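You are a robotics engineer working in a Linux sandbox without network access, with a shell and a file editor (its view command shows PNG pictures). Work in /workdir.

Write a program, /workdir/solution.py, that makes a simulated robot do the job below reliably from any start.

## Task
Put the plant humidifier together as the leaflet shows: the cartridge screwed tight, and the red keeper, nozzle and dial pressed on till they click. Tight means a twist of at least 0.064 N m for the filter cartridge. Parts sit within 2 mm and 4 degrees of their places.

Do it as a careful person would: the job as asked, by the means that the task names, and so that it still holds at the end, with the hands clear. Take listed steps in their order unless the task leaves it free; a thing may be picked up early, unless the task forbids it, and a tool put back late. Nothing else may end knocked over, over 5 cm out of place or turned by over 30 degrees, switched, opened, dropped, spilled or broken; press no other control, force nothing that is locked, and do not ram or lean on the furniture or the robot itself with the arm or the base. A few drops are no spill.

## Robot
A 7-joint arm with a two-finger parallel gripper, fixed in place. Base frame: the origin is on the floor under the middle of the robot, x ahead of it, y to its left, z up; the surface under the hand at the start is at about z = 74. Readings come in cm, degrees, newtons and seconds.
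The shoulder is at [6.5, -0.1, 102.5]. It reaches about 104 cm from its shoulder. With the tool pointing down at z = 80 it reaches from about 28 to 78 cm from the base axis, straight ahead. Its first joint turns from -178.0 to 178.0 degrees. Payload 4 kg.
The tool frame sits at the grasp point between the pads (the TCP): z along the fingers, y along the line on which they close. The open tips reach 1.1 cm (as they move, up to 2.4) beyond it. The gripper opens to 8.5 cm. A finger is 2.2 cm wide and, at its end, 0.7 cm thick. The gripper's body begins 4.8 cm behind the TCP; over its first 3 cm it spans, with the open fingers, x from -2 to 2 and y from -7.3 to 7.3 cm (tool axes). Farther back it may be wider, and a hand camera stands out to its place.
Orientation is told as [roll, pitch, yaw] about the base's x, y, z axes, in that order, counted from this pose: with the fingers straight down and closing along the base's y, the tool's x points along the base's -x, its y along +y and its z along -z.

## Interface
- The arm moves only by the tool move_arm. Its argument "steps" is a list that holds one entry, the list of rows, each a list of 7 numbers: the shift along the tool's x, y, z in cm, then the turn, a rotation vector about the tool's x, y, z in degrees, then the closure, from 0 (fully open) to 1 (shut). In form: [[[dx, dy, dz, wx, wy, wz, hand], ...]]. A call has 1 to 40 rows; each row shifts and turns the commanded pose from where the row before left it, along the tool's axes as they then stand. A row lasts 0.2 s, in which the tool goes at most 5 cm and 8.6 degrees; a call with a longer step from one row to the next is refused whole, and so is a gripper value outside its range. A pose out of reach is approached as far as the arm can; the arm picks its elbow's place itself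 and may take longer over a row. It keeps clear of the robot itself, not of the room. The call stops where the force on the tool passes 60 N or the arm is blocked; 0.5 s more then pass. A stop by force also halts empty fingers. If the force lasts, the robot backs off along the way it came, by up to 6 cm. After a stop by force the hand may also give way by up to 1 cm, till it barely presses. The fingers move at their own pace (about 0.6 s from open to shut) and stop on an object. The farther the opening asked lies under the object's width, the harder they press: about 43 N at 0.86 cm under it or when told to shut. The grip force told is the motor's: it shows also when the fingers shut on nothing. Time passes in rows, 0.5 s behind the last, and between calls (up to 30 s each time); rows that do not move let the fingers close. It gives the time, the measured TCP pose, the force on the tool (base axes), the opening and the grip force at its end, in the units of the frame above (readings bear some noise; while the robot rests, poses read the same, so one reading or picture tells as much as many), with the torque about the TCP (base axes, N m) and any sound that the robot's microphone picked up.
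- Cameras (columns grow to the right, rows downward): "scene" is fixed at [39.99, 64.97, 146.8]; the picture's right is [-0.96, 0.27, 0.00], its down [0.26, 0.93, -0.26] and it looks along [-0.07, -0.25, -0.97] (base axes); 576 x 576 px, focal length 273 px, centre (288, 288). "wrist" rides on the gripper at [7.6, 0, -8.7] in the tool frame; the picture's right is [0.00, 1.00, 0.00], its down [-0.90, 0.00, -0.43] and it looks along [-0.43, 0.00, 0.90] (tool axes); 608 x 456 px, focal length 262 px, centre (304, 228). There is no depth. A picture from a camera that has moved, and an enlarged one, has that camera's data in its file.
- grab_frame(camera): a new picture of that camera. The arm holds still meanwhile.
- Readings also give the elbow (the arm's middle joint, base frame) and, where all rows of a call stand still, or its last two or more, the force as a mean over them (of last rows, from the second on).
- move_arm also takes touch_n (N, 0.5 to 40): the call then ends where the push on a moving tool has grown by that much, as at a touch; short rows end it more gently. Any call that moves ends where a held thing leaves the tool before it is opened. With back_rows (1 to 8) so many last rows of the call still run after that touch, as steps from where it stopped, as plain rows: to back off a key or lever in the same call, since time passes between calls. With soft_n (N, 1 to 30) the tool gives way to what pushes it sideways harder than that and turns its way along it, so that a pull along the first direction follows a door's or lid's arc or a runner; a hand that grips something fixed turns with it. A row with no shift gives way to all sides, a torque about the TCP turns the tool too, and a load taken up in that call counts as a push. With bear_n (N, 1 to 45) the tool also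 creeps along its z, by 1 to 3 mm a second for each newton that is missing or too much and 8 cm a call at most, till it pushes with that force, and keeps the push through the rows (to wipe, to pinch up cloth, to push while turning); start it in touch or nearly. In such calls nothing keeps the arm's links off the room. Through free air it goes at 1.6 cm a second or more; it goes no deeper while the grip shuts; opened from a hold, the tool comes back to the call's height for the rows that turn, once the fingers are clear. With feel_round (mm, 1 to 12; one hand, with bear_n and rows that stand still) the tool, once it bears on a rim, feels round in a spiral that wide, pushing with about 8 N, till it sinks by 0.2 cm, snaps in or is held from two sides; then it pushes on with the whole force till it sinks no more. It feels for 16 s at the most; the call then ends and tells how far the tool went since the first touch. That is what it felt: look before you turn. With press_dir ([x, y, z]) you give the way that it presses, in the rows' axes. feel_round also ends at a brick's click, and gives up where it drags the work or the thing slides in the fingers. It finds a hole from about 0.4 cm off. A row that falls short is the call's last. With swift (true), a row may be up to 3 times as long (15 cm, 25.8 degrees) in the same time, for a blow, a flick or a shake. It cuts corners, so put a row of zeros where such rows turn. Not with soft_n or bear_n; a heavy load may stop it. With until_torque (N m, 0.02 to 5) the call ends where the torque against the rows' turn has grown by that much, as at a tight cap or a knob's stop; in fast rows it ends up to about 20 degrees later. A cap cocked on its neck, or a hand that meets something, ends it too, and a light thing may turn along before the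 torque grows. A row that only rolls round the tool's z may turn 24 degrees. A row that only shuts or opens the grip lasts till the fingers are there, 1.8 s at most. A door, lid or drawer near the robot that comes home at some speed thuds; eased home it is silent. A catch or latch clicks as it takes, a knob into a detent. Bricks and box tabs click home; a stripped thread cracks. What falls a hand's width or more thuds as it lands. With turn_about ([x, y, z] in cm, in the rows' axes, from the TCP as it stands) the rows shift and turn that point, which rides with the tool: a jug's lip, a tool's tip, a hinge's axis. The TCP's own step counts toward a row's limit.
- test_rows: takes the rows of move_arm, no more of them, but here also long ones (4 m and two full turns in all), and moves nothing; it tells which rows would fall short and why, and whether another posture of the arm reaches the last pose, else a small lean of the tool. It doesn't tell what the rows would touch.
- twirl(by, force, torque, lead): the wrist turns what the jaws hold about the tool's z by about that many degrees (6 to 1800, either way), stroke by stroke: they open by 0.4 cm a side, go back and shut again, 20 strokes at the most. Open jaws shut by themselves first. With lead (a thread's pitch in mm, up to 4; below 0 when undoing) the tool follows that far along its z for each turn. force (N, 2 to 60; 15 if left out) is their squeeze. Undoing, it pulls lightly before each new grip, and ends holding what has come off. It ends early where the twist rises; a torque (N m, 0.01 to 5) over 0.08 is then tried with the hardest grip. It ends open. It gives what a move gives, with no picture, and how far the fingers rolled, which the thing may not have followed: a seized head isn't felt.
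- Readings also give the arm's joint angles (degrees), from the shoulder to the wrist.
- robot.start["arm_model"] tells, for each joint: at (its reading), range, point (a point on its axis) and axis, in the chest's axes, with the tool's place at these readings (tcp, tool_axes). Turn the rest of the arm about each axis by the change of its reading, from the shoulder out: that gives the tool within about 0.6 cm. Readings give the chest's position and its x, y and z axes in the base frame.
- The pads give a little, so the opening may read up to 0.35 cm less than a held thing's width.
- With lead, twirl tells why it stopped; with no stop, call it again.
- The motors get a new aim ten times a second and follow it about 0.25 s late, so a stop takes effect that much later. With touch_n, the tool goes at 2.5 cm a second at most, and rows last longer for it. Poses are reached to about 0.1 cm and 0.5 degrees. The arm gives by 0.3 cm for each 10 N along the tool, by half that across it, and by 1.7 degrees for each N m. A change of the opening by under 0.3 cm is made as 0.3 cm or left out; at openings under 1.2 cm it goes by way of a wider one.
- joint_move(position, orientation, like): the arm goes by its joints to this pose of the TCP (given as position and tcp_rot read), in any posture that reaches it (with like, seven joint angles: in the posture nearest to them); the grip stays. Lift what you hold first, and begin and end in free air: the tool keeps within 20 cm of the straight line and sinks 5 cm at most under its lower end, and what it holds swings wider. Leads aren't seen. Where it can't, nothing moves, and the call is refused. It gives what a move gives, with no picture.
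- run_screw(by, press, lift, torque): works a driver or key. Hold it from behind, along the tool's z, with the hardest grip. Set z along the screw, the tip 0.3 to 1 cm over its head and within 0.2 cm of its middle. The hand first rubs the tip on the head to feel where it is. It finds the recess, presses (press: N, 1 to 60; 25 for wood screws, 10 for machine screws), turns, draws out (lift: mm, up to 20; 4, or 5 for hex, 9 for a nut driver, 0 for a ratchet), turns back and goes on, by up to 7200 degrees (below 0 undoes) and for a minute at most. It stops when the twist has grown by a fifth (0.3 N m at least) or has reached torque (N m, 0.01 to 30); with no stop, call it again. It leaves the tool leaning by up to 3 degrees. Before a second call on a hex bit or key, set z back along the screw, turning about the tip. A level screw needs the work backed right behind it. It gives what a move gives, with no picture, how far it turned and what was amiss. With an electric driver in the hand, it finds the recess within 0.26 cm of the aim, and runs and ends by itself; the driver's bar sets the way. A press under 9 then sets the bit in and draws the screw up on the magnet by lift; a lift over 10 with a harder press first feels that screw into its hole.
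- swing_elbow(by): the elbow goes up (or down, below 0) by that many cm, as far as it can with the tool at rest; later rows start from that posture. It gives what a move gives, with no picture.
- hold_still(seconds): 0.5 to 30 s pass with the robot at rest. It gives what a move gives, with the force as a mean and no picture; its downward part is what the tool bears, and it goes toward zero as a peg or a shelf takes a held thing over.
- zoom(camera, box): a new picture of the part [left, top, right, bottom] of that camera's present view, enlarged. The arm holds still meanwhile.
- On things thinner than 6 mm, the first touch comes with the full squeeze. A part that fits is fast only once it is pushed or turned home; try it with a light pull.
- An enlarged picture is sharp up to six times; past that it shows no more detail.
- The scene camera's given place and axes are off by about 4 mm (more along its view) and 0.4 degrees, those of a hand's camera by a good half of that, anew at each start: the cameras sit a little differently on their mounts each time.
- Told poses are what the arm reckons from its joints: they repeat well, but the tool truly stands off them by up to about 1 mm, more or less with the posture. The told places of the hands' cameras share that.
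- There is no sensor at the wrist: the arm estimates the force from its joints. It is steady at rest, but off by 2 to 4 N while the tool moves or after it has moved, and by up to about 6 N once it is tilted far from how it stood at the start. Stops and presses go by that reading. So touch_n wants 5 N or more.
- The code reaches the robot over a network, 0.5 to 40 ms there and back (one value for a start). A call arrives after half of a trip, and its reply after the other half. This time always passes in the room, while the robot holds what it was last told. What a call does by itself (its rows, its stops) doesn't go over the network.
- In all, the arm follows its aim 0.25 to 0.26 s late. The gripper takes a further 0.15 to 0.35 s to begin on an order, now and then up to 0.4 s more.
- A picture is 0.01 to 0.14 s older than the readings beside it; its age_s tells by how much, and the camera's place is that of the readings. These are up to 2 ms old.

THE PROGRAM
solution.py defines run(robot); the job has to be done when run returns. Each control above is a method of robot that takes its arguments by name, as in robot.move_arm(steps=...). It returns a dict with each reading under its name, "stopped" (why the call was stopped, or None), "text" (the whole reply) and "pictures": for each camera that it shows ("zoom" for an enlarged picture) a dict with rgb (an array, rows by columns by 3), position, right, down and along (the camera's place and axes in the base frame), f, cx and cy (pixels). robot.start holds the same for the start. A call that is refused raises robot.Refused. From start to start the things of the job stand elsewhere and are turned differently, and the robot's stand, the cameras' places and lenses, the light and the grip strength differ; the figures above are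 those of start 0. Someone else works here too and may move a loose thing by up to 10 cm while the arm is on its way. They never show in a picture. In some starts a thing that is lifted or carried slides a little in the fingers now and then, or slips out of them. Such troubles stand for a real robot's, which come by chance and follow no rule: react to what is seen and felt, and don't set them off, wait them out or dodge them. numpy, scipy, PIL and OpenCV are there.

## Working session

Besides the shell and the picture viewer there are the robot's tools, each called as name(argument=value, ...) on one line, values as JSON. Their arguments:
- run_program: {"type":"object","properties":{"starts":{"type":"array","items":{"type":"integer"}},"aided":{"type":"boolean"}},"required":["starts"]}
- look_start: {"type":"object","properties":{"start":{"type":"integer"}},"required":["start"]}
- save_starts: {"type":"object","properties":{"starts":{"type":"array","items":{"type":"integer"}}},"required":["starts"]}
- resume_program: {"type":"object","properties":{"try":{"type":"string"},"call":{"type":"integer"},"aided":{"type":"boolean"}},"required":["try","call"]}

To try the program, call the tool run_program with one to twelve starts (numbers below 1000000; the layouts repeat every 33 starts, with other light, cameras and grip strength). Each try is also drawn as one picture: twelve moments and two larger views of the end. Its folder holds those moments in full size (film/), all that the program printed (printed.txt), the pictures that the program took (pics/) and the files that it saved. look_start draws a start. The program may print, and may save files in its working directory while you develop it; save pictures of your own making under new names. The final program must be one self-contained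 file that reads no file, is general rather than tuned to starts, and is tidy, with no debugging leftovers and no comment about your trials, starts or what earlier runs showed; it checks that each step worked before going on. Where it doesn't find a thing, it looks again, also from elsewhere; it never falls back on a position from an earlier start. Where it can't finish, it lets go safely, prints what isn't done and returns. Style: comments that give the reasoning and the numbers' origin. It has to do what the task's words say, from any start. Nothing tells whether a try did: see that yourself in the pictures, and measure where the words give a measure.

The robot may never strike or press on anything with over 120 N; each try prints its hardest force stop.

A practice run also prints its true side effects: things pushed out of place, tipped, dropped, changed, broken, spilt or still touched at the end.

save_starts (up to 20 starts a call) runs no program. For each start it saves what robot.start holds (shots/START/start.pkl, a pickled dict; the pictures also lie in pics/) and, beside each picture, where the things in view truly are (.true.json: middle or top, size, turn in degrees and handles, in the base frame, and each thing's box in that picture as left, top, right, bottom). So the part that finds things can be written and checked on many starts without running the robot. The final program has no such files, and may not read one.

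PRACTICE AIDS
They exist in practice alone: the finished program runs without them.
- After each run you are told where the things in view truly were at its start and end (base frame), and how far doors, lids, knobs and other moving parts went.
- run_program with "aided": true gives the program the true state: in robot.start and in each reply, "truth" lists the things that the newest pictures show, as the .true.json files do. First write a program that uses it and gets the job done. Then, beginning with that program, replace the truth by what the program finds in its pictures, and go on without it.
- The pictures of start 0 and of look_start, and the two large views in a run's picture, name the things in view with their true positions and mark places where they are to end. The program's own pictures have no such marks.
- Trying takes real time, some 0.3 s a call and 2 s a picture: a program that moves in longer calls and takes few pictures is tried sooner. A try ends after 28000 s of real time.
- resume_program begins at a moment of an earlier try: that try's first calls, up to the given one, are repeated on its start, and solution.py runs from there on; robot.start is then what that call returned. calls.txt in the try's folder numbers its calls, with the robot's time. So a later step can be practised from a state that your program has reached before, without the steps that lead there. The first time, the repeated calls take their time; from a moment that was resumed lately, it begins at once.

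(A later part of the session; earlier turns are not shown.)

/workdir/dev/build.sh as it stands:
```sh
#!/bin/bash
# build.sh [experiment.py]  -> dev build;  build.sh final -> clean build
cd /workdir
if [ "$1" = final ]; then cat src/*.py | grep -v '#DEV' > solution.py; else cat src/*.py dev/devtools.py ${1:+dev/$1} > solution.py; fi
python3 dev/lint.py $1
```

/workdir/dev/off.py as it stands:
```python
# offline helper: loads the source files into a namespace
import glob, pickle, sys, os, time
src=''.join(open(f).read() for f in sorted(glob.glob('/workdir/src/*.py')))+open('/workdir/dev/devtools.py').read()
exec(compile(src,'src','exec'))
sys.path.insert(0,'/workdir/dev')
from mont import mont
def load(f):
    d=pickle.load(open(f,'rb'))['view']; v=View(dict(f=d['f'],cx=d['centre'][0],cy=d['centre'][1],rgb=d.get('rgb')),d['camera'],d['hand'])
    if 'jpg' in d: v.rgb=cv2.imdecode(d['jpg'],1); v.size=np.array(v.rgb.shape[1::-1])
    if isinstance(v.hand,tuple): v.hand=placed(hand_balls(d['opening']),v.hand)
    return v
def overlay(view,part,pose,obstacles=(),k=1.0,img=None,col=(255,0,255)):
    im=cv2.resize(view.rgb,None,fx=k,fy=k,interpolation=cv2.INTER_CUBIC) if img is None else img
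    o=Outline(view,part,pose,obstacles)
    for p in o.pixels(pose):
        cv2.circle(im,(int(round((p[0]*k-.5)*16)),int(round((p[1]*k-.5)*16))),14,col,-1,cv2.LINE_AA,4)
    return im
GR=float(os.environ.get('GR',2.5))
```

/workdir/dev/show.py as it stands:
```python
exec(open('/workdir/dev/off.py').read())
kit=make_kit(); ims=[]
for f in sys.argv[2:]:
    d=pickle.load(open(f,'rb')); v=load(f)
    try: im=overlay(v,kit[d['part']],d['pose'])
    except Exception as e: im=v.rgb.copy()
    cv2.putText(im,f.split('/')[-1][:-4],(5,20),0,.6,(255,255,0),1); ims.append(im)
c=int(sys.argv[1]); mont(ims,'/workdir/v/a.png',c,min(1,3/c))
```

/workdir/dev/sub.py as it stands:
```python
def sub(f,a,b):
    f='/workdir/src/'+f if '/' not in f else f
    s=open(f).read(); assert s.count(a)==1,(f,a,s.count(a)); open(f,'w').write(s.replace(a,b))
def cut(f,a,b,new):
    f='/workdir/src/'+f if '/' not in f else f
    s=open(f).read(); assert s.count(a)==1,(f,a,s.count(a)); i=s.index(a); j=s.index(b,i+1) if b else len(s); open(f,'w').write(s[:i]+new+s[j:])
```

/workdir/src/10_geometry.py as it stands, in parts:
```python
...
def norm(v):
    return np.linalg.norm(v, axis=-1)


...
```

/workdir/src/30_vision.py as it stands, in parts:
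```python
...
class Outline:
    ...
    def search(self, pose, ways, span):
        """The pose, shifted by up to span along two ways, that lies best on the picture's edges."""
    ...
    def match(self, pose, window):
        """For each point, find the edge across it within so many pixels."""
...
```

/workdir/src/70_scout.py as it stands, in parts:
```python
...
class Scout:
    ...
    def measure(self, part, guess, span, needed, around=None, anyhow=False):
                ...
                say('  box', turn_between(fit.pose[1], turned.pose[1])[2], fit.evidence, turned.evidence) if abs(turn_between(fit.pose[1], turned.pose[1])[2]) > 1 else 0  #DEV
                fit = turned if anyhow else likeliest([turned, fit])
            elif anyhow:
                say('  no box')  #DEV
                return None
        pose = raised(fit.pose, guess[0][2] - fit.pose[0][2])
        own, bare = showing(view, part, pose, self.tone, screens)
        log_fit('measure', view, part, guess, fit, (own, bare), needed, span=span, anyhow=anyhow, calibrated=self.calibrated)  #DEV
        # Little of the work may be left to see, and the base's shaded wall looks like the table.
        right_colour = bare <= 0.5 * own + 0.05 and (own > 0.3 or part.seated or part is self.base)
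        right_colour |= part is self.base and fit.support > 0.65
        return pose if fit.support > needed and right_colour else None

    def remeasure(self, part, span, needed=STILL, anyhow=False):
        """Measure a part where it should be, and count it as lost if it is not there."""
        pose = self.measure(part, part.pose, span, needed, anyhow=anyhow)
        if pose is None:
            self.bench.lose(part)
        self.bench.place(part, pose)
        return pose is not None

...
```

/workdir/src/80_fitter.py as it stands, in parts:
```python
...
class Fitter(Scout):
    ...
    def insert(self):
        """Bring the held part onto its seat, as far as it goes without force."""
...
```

```bash
cd /workdir && grep -m1 -B16 -A10 "TROUBLE" runs/025_start13/log.txt | cut -c1-220 | sed 's/  */ /g'; echo; grep -m1 -B12 -A6 "TROUBLE" runs/025_start17/log.txt | cut -c1-220 | sed 's/  */ /g'; f=$(grep -m1 -B1 TROUBLE runs/025_start13/log.txt | grep -o "#[0-9]*" | tr -d '#'); echo $f; python3 dev/show.py 2 runs/025_start13/k$(printf %03d $((f-1)))_* runs/025_start13/k$(printf %03d $f)_*
```

```text
 308 DONE tank 535.30
 309 measure #89 tank sup 0.78 fill 0.52/0.00 moved [-0. 0.01 0. ] turn 0.0 ERR [0.09 0.02 0.07] ang 0 tilt 0
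 311 across 11 [ 54. 30. 17. 78. 19. 56. -64.] off [ 10. 0. 17. 1. -10. -3. 7.]
 312 station 29.62 62.02 -45.07 missing []
 313 measure #91 pipe sup 0.81 fill 0.94/0.00 moved [-0.12 0.06 0. ] turn 0.0 ERR [ 0.13 -0.08 0.07] ang 0 tilt 0
 314 measure #92 lid sup 0.92 fill 1.00/0.00 moved [-0.08 0.05 0. ] turn 0.0 ERR [ 0.07 -0.01 0.07] ang 0 tilt 0
 315 measure #93 nozzle sup 0.69 fill 1.00/0.00 moved [-0.1 0.08 0. ] turn 0.0 ERR [-0.03 -0.04 0.12] ang 0 tilt 0
 316 measure #94 dial sup 0.81 fill 0.98/0.00 moved [-0.07 0.05 0. ] turn 0.0 ERR [0.04 0.13 0.07] ang 0 tilt 0
 319 station 45.94 61.97 0.20 missing []
 321 across 15 [-27. 32. -21. 78. -16. 56. 62.] off [-13. 1. -21. 0. 14. -4. -9.]
 324 station -0.13 61.72 44.88 missing []
 325 box -1.12 275.72 168.93
 325 measure #97 base sup 0.70 fill 0.49/0.00 moved [0.1 0.19 0. ] turn 0.1 ERR [0.24 0.24 0.07] ang -0 tilt 0
 325 move pipe 0.57 tilt 30.00 None
 329 across 13 [ 28. 53. 13. 34. -13. 64. 5.] off [ 3. 0. 13. -1. -13. 1. 5.]
 334 measure #100 pipe sup 0.76 fill 0.13/0.00 moved [-0.13 0.06 0. ] turn 0.0 ERR [ 0. -0.02 0.07] ang 0 tilt 0
 334 TROUBLE the pipe is no longer where it was
 336 across 7 [ 67. 33. 40. 78. 2. 55. -52.] off [ 23. 3. 40. 1. -27. -5. 20.]
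 339 station 29.95 62.21 -44.95 missing ['pipe']
 340 measure #102 lid sup 0.92 fill 1.00/0.00 moved [0.01 0.03 0. ] turn 0.0 ERR [0.08 0.01 0.07] ang 0 tilt 0
 341 measure #103 nozzle sup 0.65 fill 1.00/0.00 moved [0.01 0.03 0. ] turn 0.0 ERR [-0.02 -0.01 0.12] ang 0 tilt 0
 342 measure #104 dial sup 0.83 fill 0.99/0.00 moved [0.03 0.04 0. ] turn 0.0 ERR [0.07 0.17 0.07] ang 0 tilt 0
 343 measure #105 pipe sup 0.37 fill 0.67/0.03 moved [-1.41 0.03 0. ] turn 0.0 ERR [4.02 0.72 0.07] ang 0 tilt 0 REJECT
 344 measure #106 pipe sup 0.84 fill 0.85/0.00 moved [-0.96 0.05 0. ] turn 0.0 ERR [ 0.15 -0.07 0.07] ang 0 tilt 0
 346 across 13 [-18. 35. -36. 76. -4. 55. 54.] off [-20. 5. -36. -1. 25. -4. -18.]
 349 station 16.01 61.87 44.89 missing []
 350 measure #108 base sup 0.89 fill 0.31/0.00 moved [-0.1 0.05 0. ] turn 0.4 ERR [0.14 0.3 0.07] ang 0 tilt 0

 14 measure #7 tank sup 0.78 fill 0.92/0.00 moved [-0.14 -0.61 0.11] turn 0.0 ERR [-0.02 0.08 0.11] ang 0 tilt 0
 15 measure #8 pipe sup 0.94 fill 0.65/0.00 moved [ 1.16 0.45 -0.07] turn 0.0 ERR [ 0.38 0.12 -0.07] ang 0 tilt 0
 16 measure #9 lid sup 0.88 fill 1.00/0.00 moved [-0.11 0.01 0.15] turn 0.0 ERR [ 0.18 -0.02 0.15] ang 0 tilt 0
 17 measure #10 nozzle sup 0.73 fill 1.00/0.01 moved [-0.08 0.04 0.11] turn 0.0 ERR [ 0.05 -0.05 0.16] ang 0 tilt 0
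 18 measure #11 dial sup 0.87 fill 1.00/0.00 moved [-0.17 0.01 0.38] turn 0.0 ERR [ 0.04 -0.03 0.38] ang 0 tilt 0
 20 across 8 [ 18. 30. 15. 78. -38. 63. 77.] off [ 9. 0. 15. 0. -8. 4. 6.]
 21 station 22.86 61.98 45.24 missing []
 23 across 17 [ 96. 6. 18. 113. 32. 53. -84.] off [15. -0. 18. 0. -2. -2. 3.]
 24 station 58.13 42.12 -45.03 missing []
 29 cal #14 base sup 0.75 fill None moved [-0. 0.04 0.08] turn -0.0 ERR [0.11 0.03 0.08] ang 0 tilt 0
 35 TRUTH moved humidifier base [51.4, 43.4, 77.0] [42.6, 40.0, 77.0] last seen at call 32
 35 cal #16 base sup 0.14 fill None moved [-0.85 -0.82 0.51] turn -0.3 ERR [7.99 2.62 0.51] ang 2 tilt 0 REJECT
 35 TROUBLE the base is not where it was
 38 station 37.29 51.87 0.16 missing ['base']
 39 measure #18 float ring sup 0.77 fill 0.88/0.00 moved [-0.04 0. 0.12] turn 0.0 ERR [ 0.11 -0.15 0.12] ang 0 tilt 0
 40 measure #19 keeper sup 0.80 fill 0.90/0.00 moved [-0.02 -0.01 0.06] turn 0.0 ERR [0.05 0.02 0.06] ang 0 tilt 0
 41 measure #20 cartridge sup 0.71 fill 0.86/0.00 moved [0. 0.04 0.21] turn 0.3 ERR [ 0.02 -0.08 0.2 ] ang 1 tilt 90
 42 measure #21 tank sup 0.78 fill 0.88/0.00 moved [-0.02 -0. 0.12] turn 0.0 ERR [-0.05 0.08 0.12] ang 0 tilt 0
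 43 measure #22 pipe sup 0.90 fill 0.96/0.00 moved [-0.23 -0.06 0.18] turn 0.0 ERR [0.15 0.05 0.18] ang 0 tilt 0
100
```

View /workdir/v/a.png

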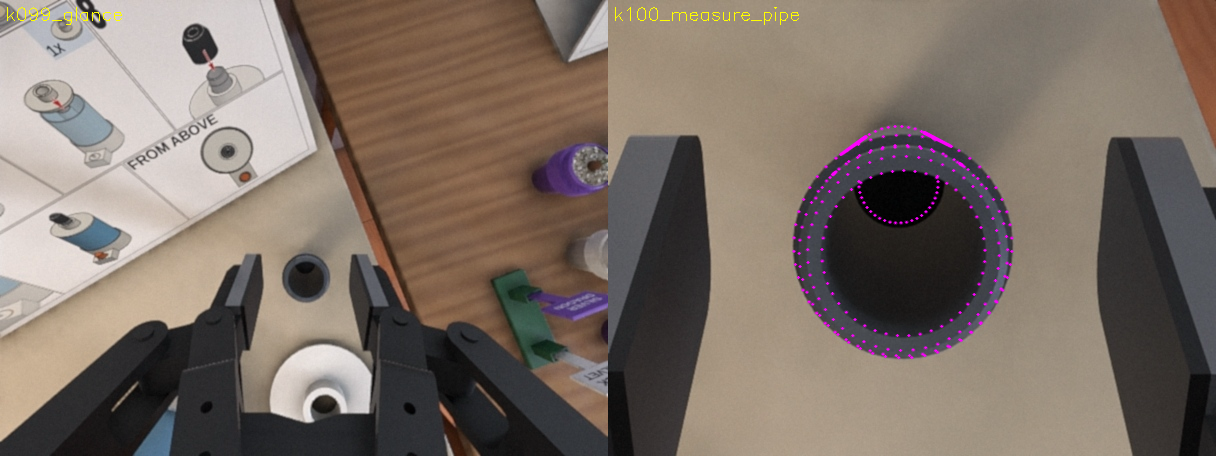

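```bash
cd /workdir && grep -B3 -A2 "#162 \|#193 " runs/018_start2/log.txt | cut -c1-200 | sed 's/  */ /g'; python3 dev/show.py 3 runs/018_start2/k162* runs/018_start2/k193* runs/018_start2/k177*
```

```text
 665 measure #158 dial sup 0.41 fill 0.61/0.00 moved [0.48 0.75 0. ] turn 173.7 ERR [10.53 29.88 -2.45] ang 90 tilt 0 REJECT
 669 measure #160 dial sup 0.00 fill 0.00/0.00 moved [0. 0. 0.] turn 180.0 ERR [ 1.61 -0.46 -2.81] ang 0 tilt 0 REJECT
 670 measure #161 dial sup 0.00 fill 0.00/0.00 moved [ 0. 0. -0.36] turn 90.0 ERR [ 1.21 -0.45 -2.81] ang 0 tilt 0 REJECT
 671 measure #162 dial sup 0.83 fill 0.00/0.00 moved [-0.26 0.12 0.36] turn 90.0 ERR [ 1.74 -0.46 -2.45] ang 90 tilt 0
 673 across 10 [ 52. 33. 12. 65. -8. 87. -19.] off [ 6. -0. 12. 1. -6. 0. 5.]
 677 measure #164 dial sup 0.00 fill 0.00/0.00 moved [-1. -0.01 -0.36] turn 90.0 ERR [ 0.74 -0.47 -2.81] ang 0 tilt 0 REJECT
--
 714 measure #189 dial sup 0.45 fill 0.67/0.00 moved [-0. -0.02 0. ] turn 0.6 ERR [10.73 29.73 -2.45] ang 90 tilt 0 REJECT
 715 measure #190 dial sup 0.00 fill 0.00/0.00 moved [0. 0. 0.] turn 0.0 ERR [ 0.38 0.09 -2.81] ang 0 tilt 0 REJECT
 716 measure #191 dial sup 0.00 fill 0.00/0.00 moved [ 0. 0. -0.36] turn 90.0 ERR [ 0.32 0.17 -2.81] ang 0 tilt 0 REJECT
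 720 measure #193 dial sup 0.78 fill 0.01/0.00 moved [0.04 0.09 0.36] turn 90.0 ERR [ 1.93 -0.55 -2.45] ang 90 tilt 0
 726 measure #195 dial sup 0.16 fill 0.00/0.00 moved [-1.01 0.19 0. ] turn 60.3 ERR [ 0.92 -0.35 -2.45] ang 90 tilt 0 REJECT
 726 TROUBLE the dial is not where it seemed to be
```

View /workdir/v/a.png

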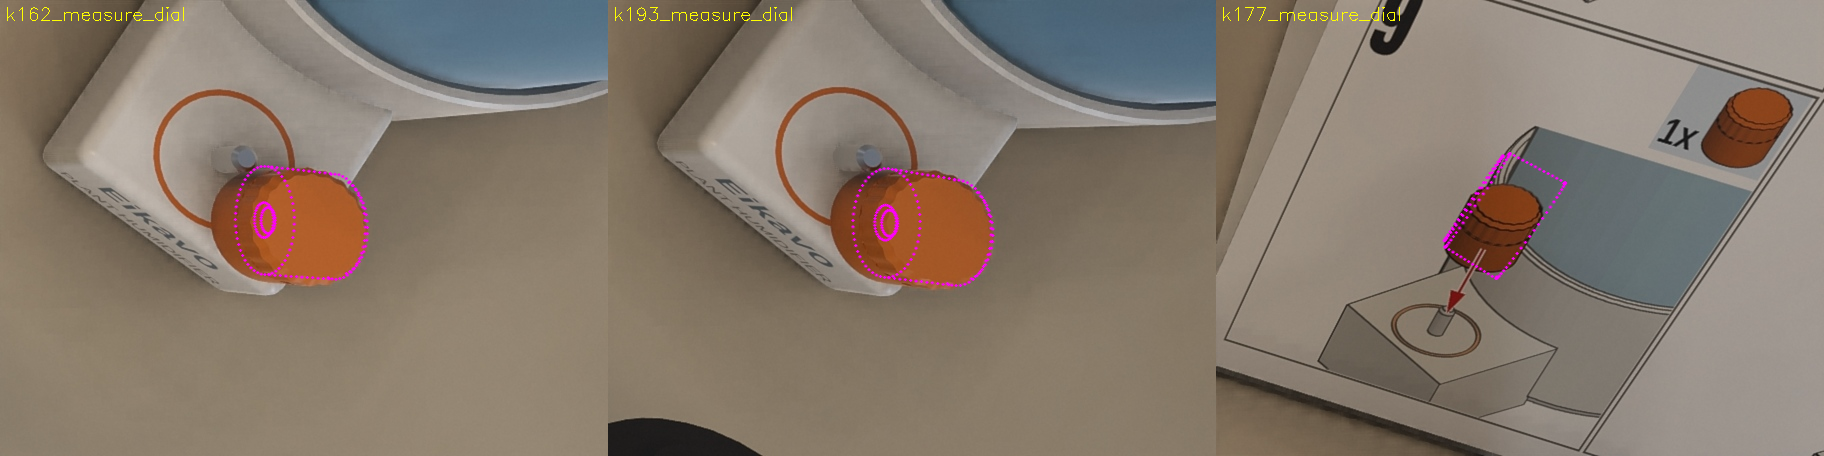

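```bash
cd /workdir && cat > /tmp/ed.py <<'E'
import sys; sys.path.insert(0,'/workdir/dev')
from sub import *
cut('70_scout.py','        # Little of the work may be left to see','    def remeasure(','''        fitting = bare <= 0.5 * own + 0.05
        if part.pose or part is self.base:    # in the shade, white may look like the table
            fitting |= fit.support > 0.65
        else:
            fitting &= own > 0.3
        return pose if fit.support > needed and fitting else None

''')
E
python3 /tmp/ed.py && dev/build.sh; grep -h " box " runs/02[345]*/log.txt | awk '$5<$4' | head -20; python3 - <<'E'
import re,glob,numpy as np,collections
D=collections.defaultdict(list)
for f in glob.glob('/workdir/runs/02[345]*/log.txt'):
    for l in open(f):
        m=re.search(r'(measure|grip|cal) #(\d+) (.*) sup (\S+) fill .*ERR \[(.*?)\] ang (\S+)',l)
        if not m: continue
        e=np.array(m[5].split(),float)
        if np.linalg.norm(e)<1.0: D[m[1],m[3]].append((float(m[4]),np.hypot(*e[:2]),abs(e[2]),f[19:-8],m[2]))
for k,v in sorted(D.items()):
    v.sort(); a=np.array([x[:3] for x in v]); print(k,len(v),'sup',np.percentile(a[:,0],[0,2,10,50]).round(2),'xy',np.percentile(a[:,1],[50,90,100]).round(2),'z',np.percentile(a[:,2],[50,90,100]).round(2),[x[3:] for x in v[:2]])
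E
```

```text
NO ATTR view __dict__ 1999
 534   box 2.44 288.31 239.50
 560   box -75.03 -136.23 -158.81
 635   box 2.56 202.61 144.65
 634   box -1.17 299.97 273.51
 325   box -1.12 275.72 168.93
 527   box 1.18 238.25 167.50
 567   box -1.00 227.95 203.50
 596   box 1.19 329.84 257.78
('cal', 'base') 73 sup [0.71 0.73 0.75 0.8 ] xy [0.21 0.37 0.46] z [0.21 0.59 0.71] [('tart1', '13'), ('tart18', '13')]
('grip', 'base') 10 sup [0.7  0.71 0.74 0.78] xy [0.09 0.15 0.16] z [0.02 0.07 0.08] [('tart1', '32'), ('tart18', '30')]
('grip', 'cartridge') 70 sup [0.64 0.65 0.72 0.79] xy [0.06 0.11 0.18] z [0.03 0.1  0.18] [('tart7', '92'), ('tart1', '118')]
('grip', 'dial') 33 sup [0.54 0.58 0.64 0.77] xy [0.09 0.17 0.23] z [0.06 0.11 0.28] [('tart16', '166'), ('tart18', '171')]
('grip', 'float ring') 36 sup [0.68 0.68 0.76 0.83] xy [0.07 0.11 0.18] z [0.05 0.08 0.15] [('tart1', '61'), ('tart1', '59')]
('grip', 'keeper') 36 sup [0.67 0.68 0.72 0.8 ] xy [0.06 0.11 0.14] z [0.03 0.11 0.14] [('tart11', '63'), ('tart10', '45')]
('grip', 'lid') 32 sup [0.69 0.7  0.72 0.78] xy [0.06 0.1  0.12] z [0.04 0.11 0.14] [('tart1', '158'), ('tart1', '156')]
('grip', 'nozzle') 34 sup [0.59 0.6  0.63 0.74] xy [0.07 0.11 0.12] z [0.06 0.13 0.26] [('tart4', '154'), ('tart6', '137')]
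('grip', 'pipe') 32 sup [0.72 0.74 0.83 0.87] xy [0.06 0.12 0.14] z [0.06 0.11 0.15] [('tart17', '131'), ('tart1', '146')]
('grip', 'tank') 34 sup [0.7  0.71 0.72 0.77] xy [0.07 0.1  0.14] z [0.04 0.1  0.14] [('tart1', '131'), ('tart1', '133')]
('measure', 'base') 362 sup [0.56 0.66 0.73 0.81] xy [0.1  0.26 0.41] z [0.02 0.09 0.76] [('tart10', '168'), ('tart4', '55')]
('measure', 'cartridge') 212 sup [0.43 0.62 0.7  0.79] xy [0.08 0.18 0.5 ] z [0.03 0.1  0.45] [('tart11', '67'), ('tart9', '5')]
('measure', 'dial') 284 sup [0.56 0.65 0.74 0.81] xy [0.09 0.18 0.48] z [0.03 0.09 0.57] [('tart1', '176'), ('tart16', '167')]
('measure', 'float ring') 88 sup [0.77 0.79 0.84 0.9 ] xy [0.07 0.21 0.44] z [0.03 0.15 0.49] [('tart17', '18'), ('tart1', '3')]
('measure', 'keeper') 108 sup [0.19 0.77 0.83 0.89] xy [0.08 0.24 0.85] z [0.03 0.09 0.27] [('tart1', '48'), ('tart1', '55')]
('measure', 'lid') 227 sup [0.7  0.75 0.83 0.88] xy [0.1  0.2  0.38] z [0.02 0.09 0.66] [('tart15', '119'), ('tart18', '150')]
('measure', 'nozzle') 242 sup [0.51 0.57 0.63 0.7 ] xy [0.09 0.17 0.53] z [0.04 0.12 0.6 ] [('tart1', '7'), ('tart1', '166')]
('measure', 'pipe') 239 sup [0.52 0.72 0.8  0.87] xy [0.11 0.24 0.75] z [0.03 0.09 0.61] [('tart4', '150'), ('tart1', '143')]
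('measure', 'tank') 192 sup [0.46 0.72 0.74 0.79] xy [0.09 0.27 0.45] z [0.02 0.09 0.45] [('tart1', '5'), ('tart19', '36')]
```

```bash
cd /workdir && grep -B4 -A5 "560   box -75" runs/02[345]*/log.txt | cut -c6-210 | sed 's/  */ /g'; grep -B3 -A3 "#48 keeper" runs/023_start1/log.txt | cut -c1-200 | sed 's/  */ /g'; grep -h "  glance " runs/02[345]*/log.txt | awk '{print $3}' | sort | uniq -c; grep -h "caught\|felt\|NOT FAST" runs/02[345]*/log.txt; grep -h "DONE dial\|END" runs/025*/log.txt | grep END
```

```text
023_start6/log.txt- 557 station 65.87 52.04 -0.07 missing []
023_start6/log.txt- 558 measure #153 base sup 0.88 fill 0.19/0.15 moved [-0.01 -0.03 0. ] turn -0.1 ERR [ 0.14 0.06 -0.01] ang 1 tilt 0 REJECT
023_start6/log.txt- 559 box -126.38 201.11 241.26
023_start6/log.txt- 559 measure #154 base sup 0.72 fill 0.19/0.15 moved [0.14 0.35 0. ] turn -126.5 ERR [ 0.15 0.07 -0.01] ang 2 tilt 0 REJECT
023_start6/log.txt: 560 box -75.03 -136.23 -158.81
023_start6/log.txt- 560 measure #155 base sup 0.15 fill 0.34/0.08 moved [-0.12 1.55 0. ] turn -75.1 ERR [13.41 8.2 -0.01] ang 53 tilt 0 REJECT
023_start6/log.txt- 561 no box
023_start6/log.txt- 564 station 40.62 41.99 0.23 missing ['base', 'float ring', 'keeper', 'cartridge', 'tank', 'pipe', 'lid', 'nozzle', 'dial']
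023_start6/log.txt- 565 box -128.95 179.62 197.65
023_start6/log.txt- 565 measure #157 base sup 0.60 fill 0.40/0.04 moved [-0.14 -0.48 0. ] turn -128.9 ERR [-0.06 0.23 -0.01] ang -1 tilt 0
 114 station 44.43 42.06 0.02 missing ['tank']
 115 measure #46 base sup 0.72 fill 0.94/0.04 moved [ 0.05 -0.13 0. ] turn 0.0 ERR [ 0.06 -0.12 -0.09] ang 0 tilt 0
 116 measure #47 float ring sup 0.84 fill 1.00/0.00 moved [ 0.08 -0.12 0. ] turn 0.0 ERR [ 0.06 -0.06 -0.09] ang 0 tilt 0
 117 measure #48 keeper sup 0.19 fill 0.00/0.00 moved [ 0.09 -1.02 0. ] turn 0.0 ERR [ 0.06 -0.85 -0.09] ang 0 tilt 0 REJECT
 118 measure #49 cartridge sup 0.66 fill 1.00/0.00 moved [ 0.07 -0.11 0. ] turn 0.1 ERR [-0.04 -0.04 -0.1 ] ang 0 tilt 90
 119 measure #50 lid sup 0.84 fill 1.00/0.00 moved [ 0.08 -0.03 0. ] turn 0.0 ERR [ 0.1 -0.18 -0.09] ang 0 tilt 0
 120 measure #51 nozzle sup 0.61 fill 1.00/0.00 moved [ 0.08 -0.14 0. ] turn 0.0 ERR [ 0.13 -0.09 -0.04] ang 0 tilt 0
      4 base
      1 keeper
      1 lid
      2 nozzle
      3 pipe
      2 tank
 516 NOT FAST nozzle 845.00
 467 NOT FAST nozzle 783.50
 528   felt [0.22 0.22 0.93] [-1.7 -2.1  8.3]
 538   caught 0.91
 597 END t 937.40 cpu 72
 702 END t 1192.20 cpu 218
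 533 END t 859.90 cpu 65
 573 END t 919.80 cpu 65
 602 END t 957.00 cpu 79
 601 END t 954.50 cpu 74
 625 END t 996.20 cpu 83
 604 END t 972.70 cpu 72
```

```bash
cd /workdir && f=$(grep -l caught runs/02[345]*/log.txt); echo $f; grep -B22 -A28 "caught" $f | cut -c1-200 | sed 's/  */ /g; s/fill None//'; for f in runs/02[345]*/log.txt; do grep -B1 "DONE \(keeper\|nozzle\|dial\)" $f | grep press | sed 's/.*\[\(.*\)\].*/\1/' | awk '{printf "%s ", $3}'; grep "took tank" $f | awk '{print " grip",$5}' | head -1; done
```

```text
runs/024_start4/log.txt
 479 measure #144 nozzle sup 0.71 fill 0.77/0.01 moved [-0.01 -0.03 0. ] turn 0.0 ERR [-0.05 -0.01 0.04] ang 0 tilt 0
 480 measure #145 dial sup 0.81 fill 1.00/0.00 moved [-0.01 0.02 0. ] turn 0.0 ERR [-0. -0.03 -0.01] ang 0 tilt 0
 480 move nozzle 0.53 tilt 10.00 None
 484 across 11 [ 5. 28. -15. 74. -2. 73. 62.] off [ -9. 1. -15. -0. 8. -1. -6.]
 489 measure #148 nozzle sup 0.67 fill 1.00/0.01 moved [-0.02 0.04 0. ] turn 0.0 ERR [-0.07 0.03 0.04] ang 0 tilt 0
 495 took nozzle 3.36 33.80 miss [ 0.04 -0.03 -0.07]
 495 peek 4 0 0
 498 grip #149 nozzle sup 0.79  moved [0.03 0.03 0.05] turn 1.0 ERR [-0.05 -0.01 0.03] ang 1 tilt 1
 499 measure #150 pipe sup 0.52 fill 0.36/0.00 moved [0.09 0.12 0. ] turn 0.0 ERR [ 0.05 0.27 -0.01] ang 0 tilt 0
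 504 grip #151 nozzle sup 0.77  moved [0.01 0.01 0.01] turn 0.1 ERR [ 0.03 -0.03 0.08] ang 0 tilt 1
 508 above [0. 0.01 0.4 ]
 510 down [0.05 0.04 0.99] [ 1. -1.2 0.2] True
 512 press 10.00 21.15 0.94 [ 0.9 -0.2 10.2] False
 514 press 14.00 21.09 0.88 [ 0.8 0.2 13.3] False
 520 down [0.06 0.07 0.91] [-0.1 0. 0.4] True
 522 press 10.00 21.11 0.90 [ 0.1 -0.4 9.6] False
 524 press 14.00 21.10 0.89 [ 0.8 0.3 14. ] False
 527 < 890.40 [60.96, 41.92, 95.13] [0.0, 11.4, -144.3] F [0.37, -0.32, 7.71] M [-0.23, 0.13, -0.1] w 3.36 33.20 ['the tool went since the first touch: [0.14, 0.16, 0.02]']
 528 felt [0.22 0.22 0.93] [-1.7 -2.1 8.3]
 532 down [0.23 0.25 0.91] [ 0. -0.3 0.2] True
 534 press 10.00 21.11 0.90 [ 0.7 -1.1 9.3] False
 536 press 14.00 21.11 0.90 [ 0. -0.8 13.9] False
 538 caught 0.91
 540 peek 4 0 0
 545 grip #152 nozzle sup 0.73  moved [-0.03 -0.02 -0.05] turn 0.8 ERR [-0.08 -0.03 0.04] ang 1 tilt 4
 546 measure #153 pipe sup 0.65 fill 0.32/0.00 moved [ 0.12 -0.27 0. ] turn 0.0 ERR [ 0.17 0.09 -0.01] ang 0 tilt 0
 551 grip #154 nozzle sup 0.59  moved [ 0.02 0.01 -0.23] turn 1.9 ERR [-0.06 -0.06 -0.26] ang 2 tilt 3
 555 above [-0.01 -0.01 0.45]
 557 down [-0.03 -0.05 0.53] [-0.6 0. 2.7] True
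 559 press 10.00 20.88 0.41 [-0.5 0.2 8. ] False
 561 press 14.50 20.83 0.36 [-1.2 -0.3 13.2] False
 563 press 19.00 20.66 0.19 [ 0.1 -0.5 16.6] False
 564 < 938.60 [60.57, 41.32, 94.13] [0.0, 15.0, -142.5] F [1.1, 0.6, 18.2] M [-0.18, 0.14, 0.0] w 3.36 33.70 ['heard: snap']
 565 press 23.50 20.14 -0.33 [ 1.1 0.4 18.2] True
 571 DONE nozzle 948.80
 572 measure #155 nozzle sup 0.73 fill 1.00/0.00 moved [-0.22 -0.05 0. ] turn 0.0 ERR [-0.05 0.04 0.04] ang 0 tilt 0
 575 station 32.94 41.98 0.06 missing []
 576 measure #157 base sup 0.77 fill 0.36/0.11 moved [ 0.14 -0. 0. ] turn -0.4 ERR [ 0.1 0.2 -0.01] ang 0 tilt 0
 577 measure #158 dial sup 0.82 fill 1.00/0.00 moved [0.05 0.05 0. ] turn 0.0 ERR [ 0.05 0.02 -0.01] ang 0 tilt 0
 577 move dial 0.75 tilt 15.00 None
 586 measure #161 dial sup 0.69 fill 0.93/0.00 moved [-0.06 -0.04 0. ] turn 0.0 ERR [-0.01 -0.02 -0.01] ang 0 tilt 0
 592 took dial 2.56 34.70 miss [ 0.01 -0.07 -0.01]
 592 peek 4 0 0
 594 across 7 [ 51. 42. 11. 94. 4. 33. -40.] off [ 7. 0. 11. 0. -12. -1. 10.]
 595 grip #162 dial sup 0.87  moved [0.03 0.01 0.07] turn 0.4 ERR [0.02 0.02 0.08] ang 1 tilt 1
 596 measure #163 base sup 0.70 fill 0.19/0.03 moved [-0.1 -0.08 0. ] turn 0.3 ERR [ 0.01 0.12 -0.01] ang 0 tilt 0
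 601 grip #164 dial sup 0.90  moved [0.01 0. 0.02] turn 0.0 ERR [-0.01 0.05 0.03] ang 0 tilt 1
 613 above [-0.05 0.02 0.43]
 615 down [ 0.01 -0.03 0.18] [-1.1 1. -2.1] True
 617 press 10.00 5.87 0.15 [ 0.3 -1.1 9.8] False
 619 press 14.50 5.87 0.15 [-0.5 -0.4 15.1] False
7.7 22.6 26.3  grip 41.50
13.9 20.7  grip 36.30
7.1 16.1 13.4  grip 33.90
13.7 15.4 17.6  grip 25.60
9.1 13.  grip 52.20
8. 22.1  grip 45.40
9.1 11.7 18.2 20.3  grip 35.80
12.9 20.5  grip 35.00
13.6 19. 20.8  grip 29.90
8.3 22.9 22.6  grip 33.90
12.7  grip 45.60
19.6 25.3  grip 32.00
6.6 19.4 14.4  grip 32.60
26.8 24.5  grip 51.40
9.2 19.6 24.8  grip 37.90
11.9 22.6 15.4  grip 42.00
12.1 19. 22.1  grip 37.20
```

```bash
cd /workdir && python3 dev/show.py 3 runs/024_start4/k150* runs/024_start4/k153* runs/024_start4/k154* runs/024_start10/k168* runs/025_start16/k166* runs/025_start16/k167*; grep -h -A1 "grip #.* \(nozzle\|lid\|dial\|pipe\|tank\|keeper\|float\|cartridge\)" runs/02[345]*/log.txt | grep measure | sed 's/.*measure #[0-9]* //; s/fill.*ERR//; s/ang.*//' | sort | awk '{print}' | grep -v "^lid" | python3 -c "
import sys,re,numpy as np,collections
D=collections.defaultdict(list)
for l in sys.stdin:
    m=re.match(r'(.*) sup (\S+)\s+\[(.*)\]',l); e=np.array(m[3].split(),float); D[m[1]].append((round(float(np.hypot(*e[:2])),2),float(m[2])))
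for k,v in D.items(): print(k,len(v),sorted(v)[::-1][:12])"
```

```text
base 86 [(0.3, 0.68), (0.27, 0.66), (0.27, 0.56), (0.25, 0.69), (0.24, 0.83), (0.24, 0.77), (0.21, 0.75), (0.2, 0.89), (0.2, 0.79), (0.18, 0.74), (0.16, 0.78), (0.16, 0.77)]
pipe 33 [(0.27, 0.52), (0.19, 0.65), (0.16, 0.84), (0.16, 0.81), (0.13, 0.87), (0.12, 0.84), (0.11, 0.84), (0.11, 0.81), (0.09, 0.89), (0.09, 0.82), (0.09, 0.82), (0.08, 0.88)]
tank 16 [(0.15, 0.82), (0.13, 0.8), (0.11, 0.82), (0.11, 0.81), (0.09, 0.86), (0.09, 0.78), (0.09, 0.74), (0.08, 0.82), (0.07, 0.83), (0.07, 0.83), (0.06, 0.84), (0.05, 0.84)]
```

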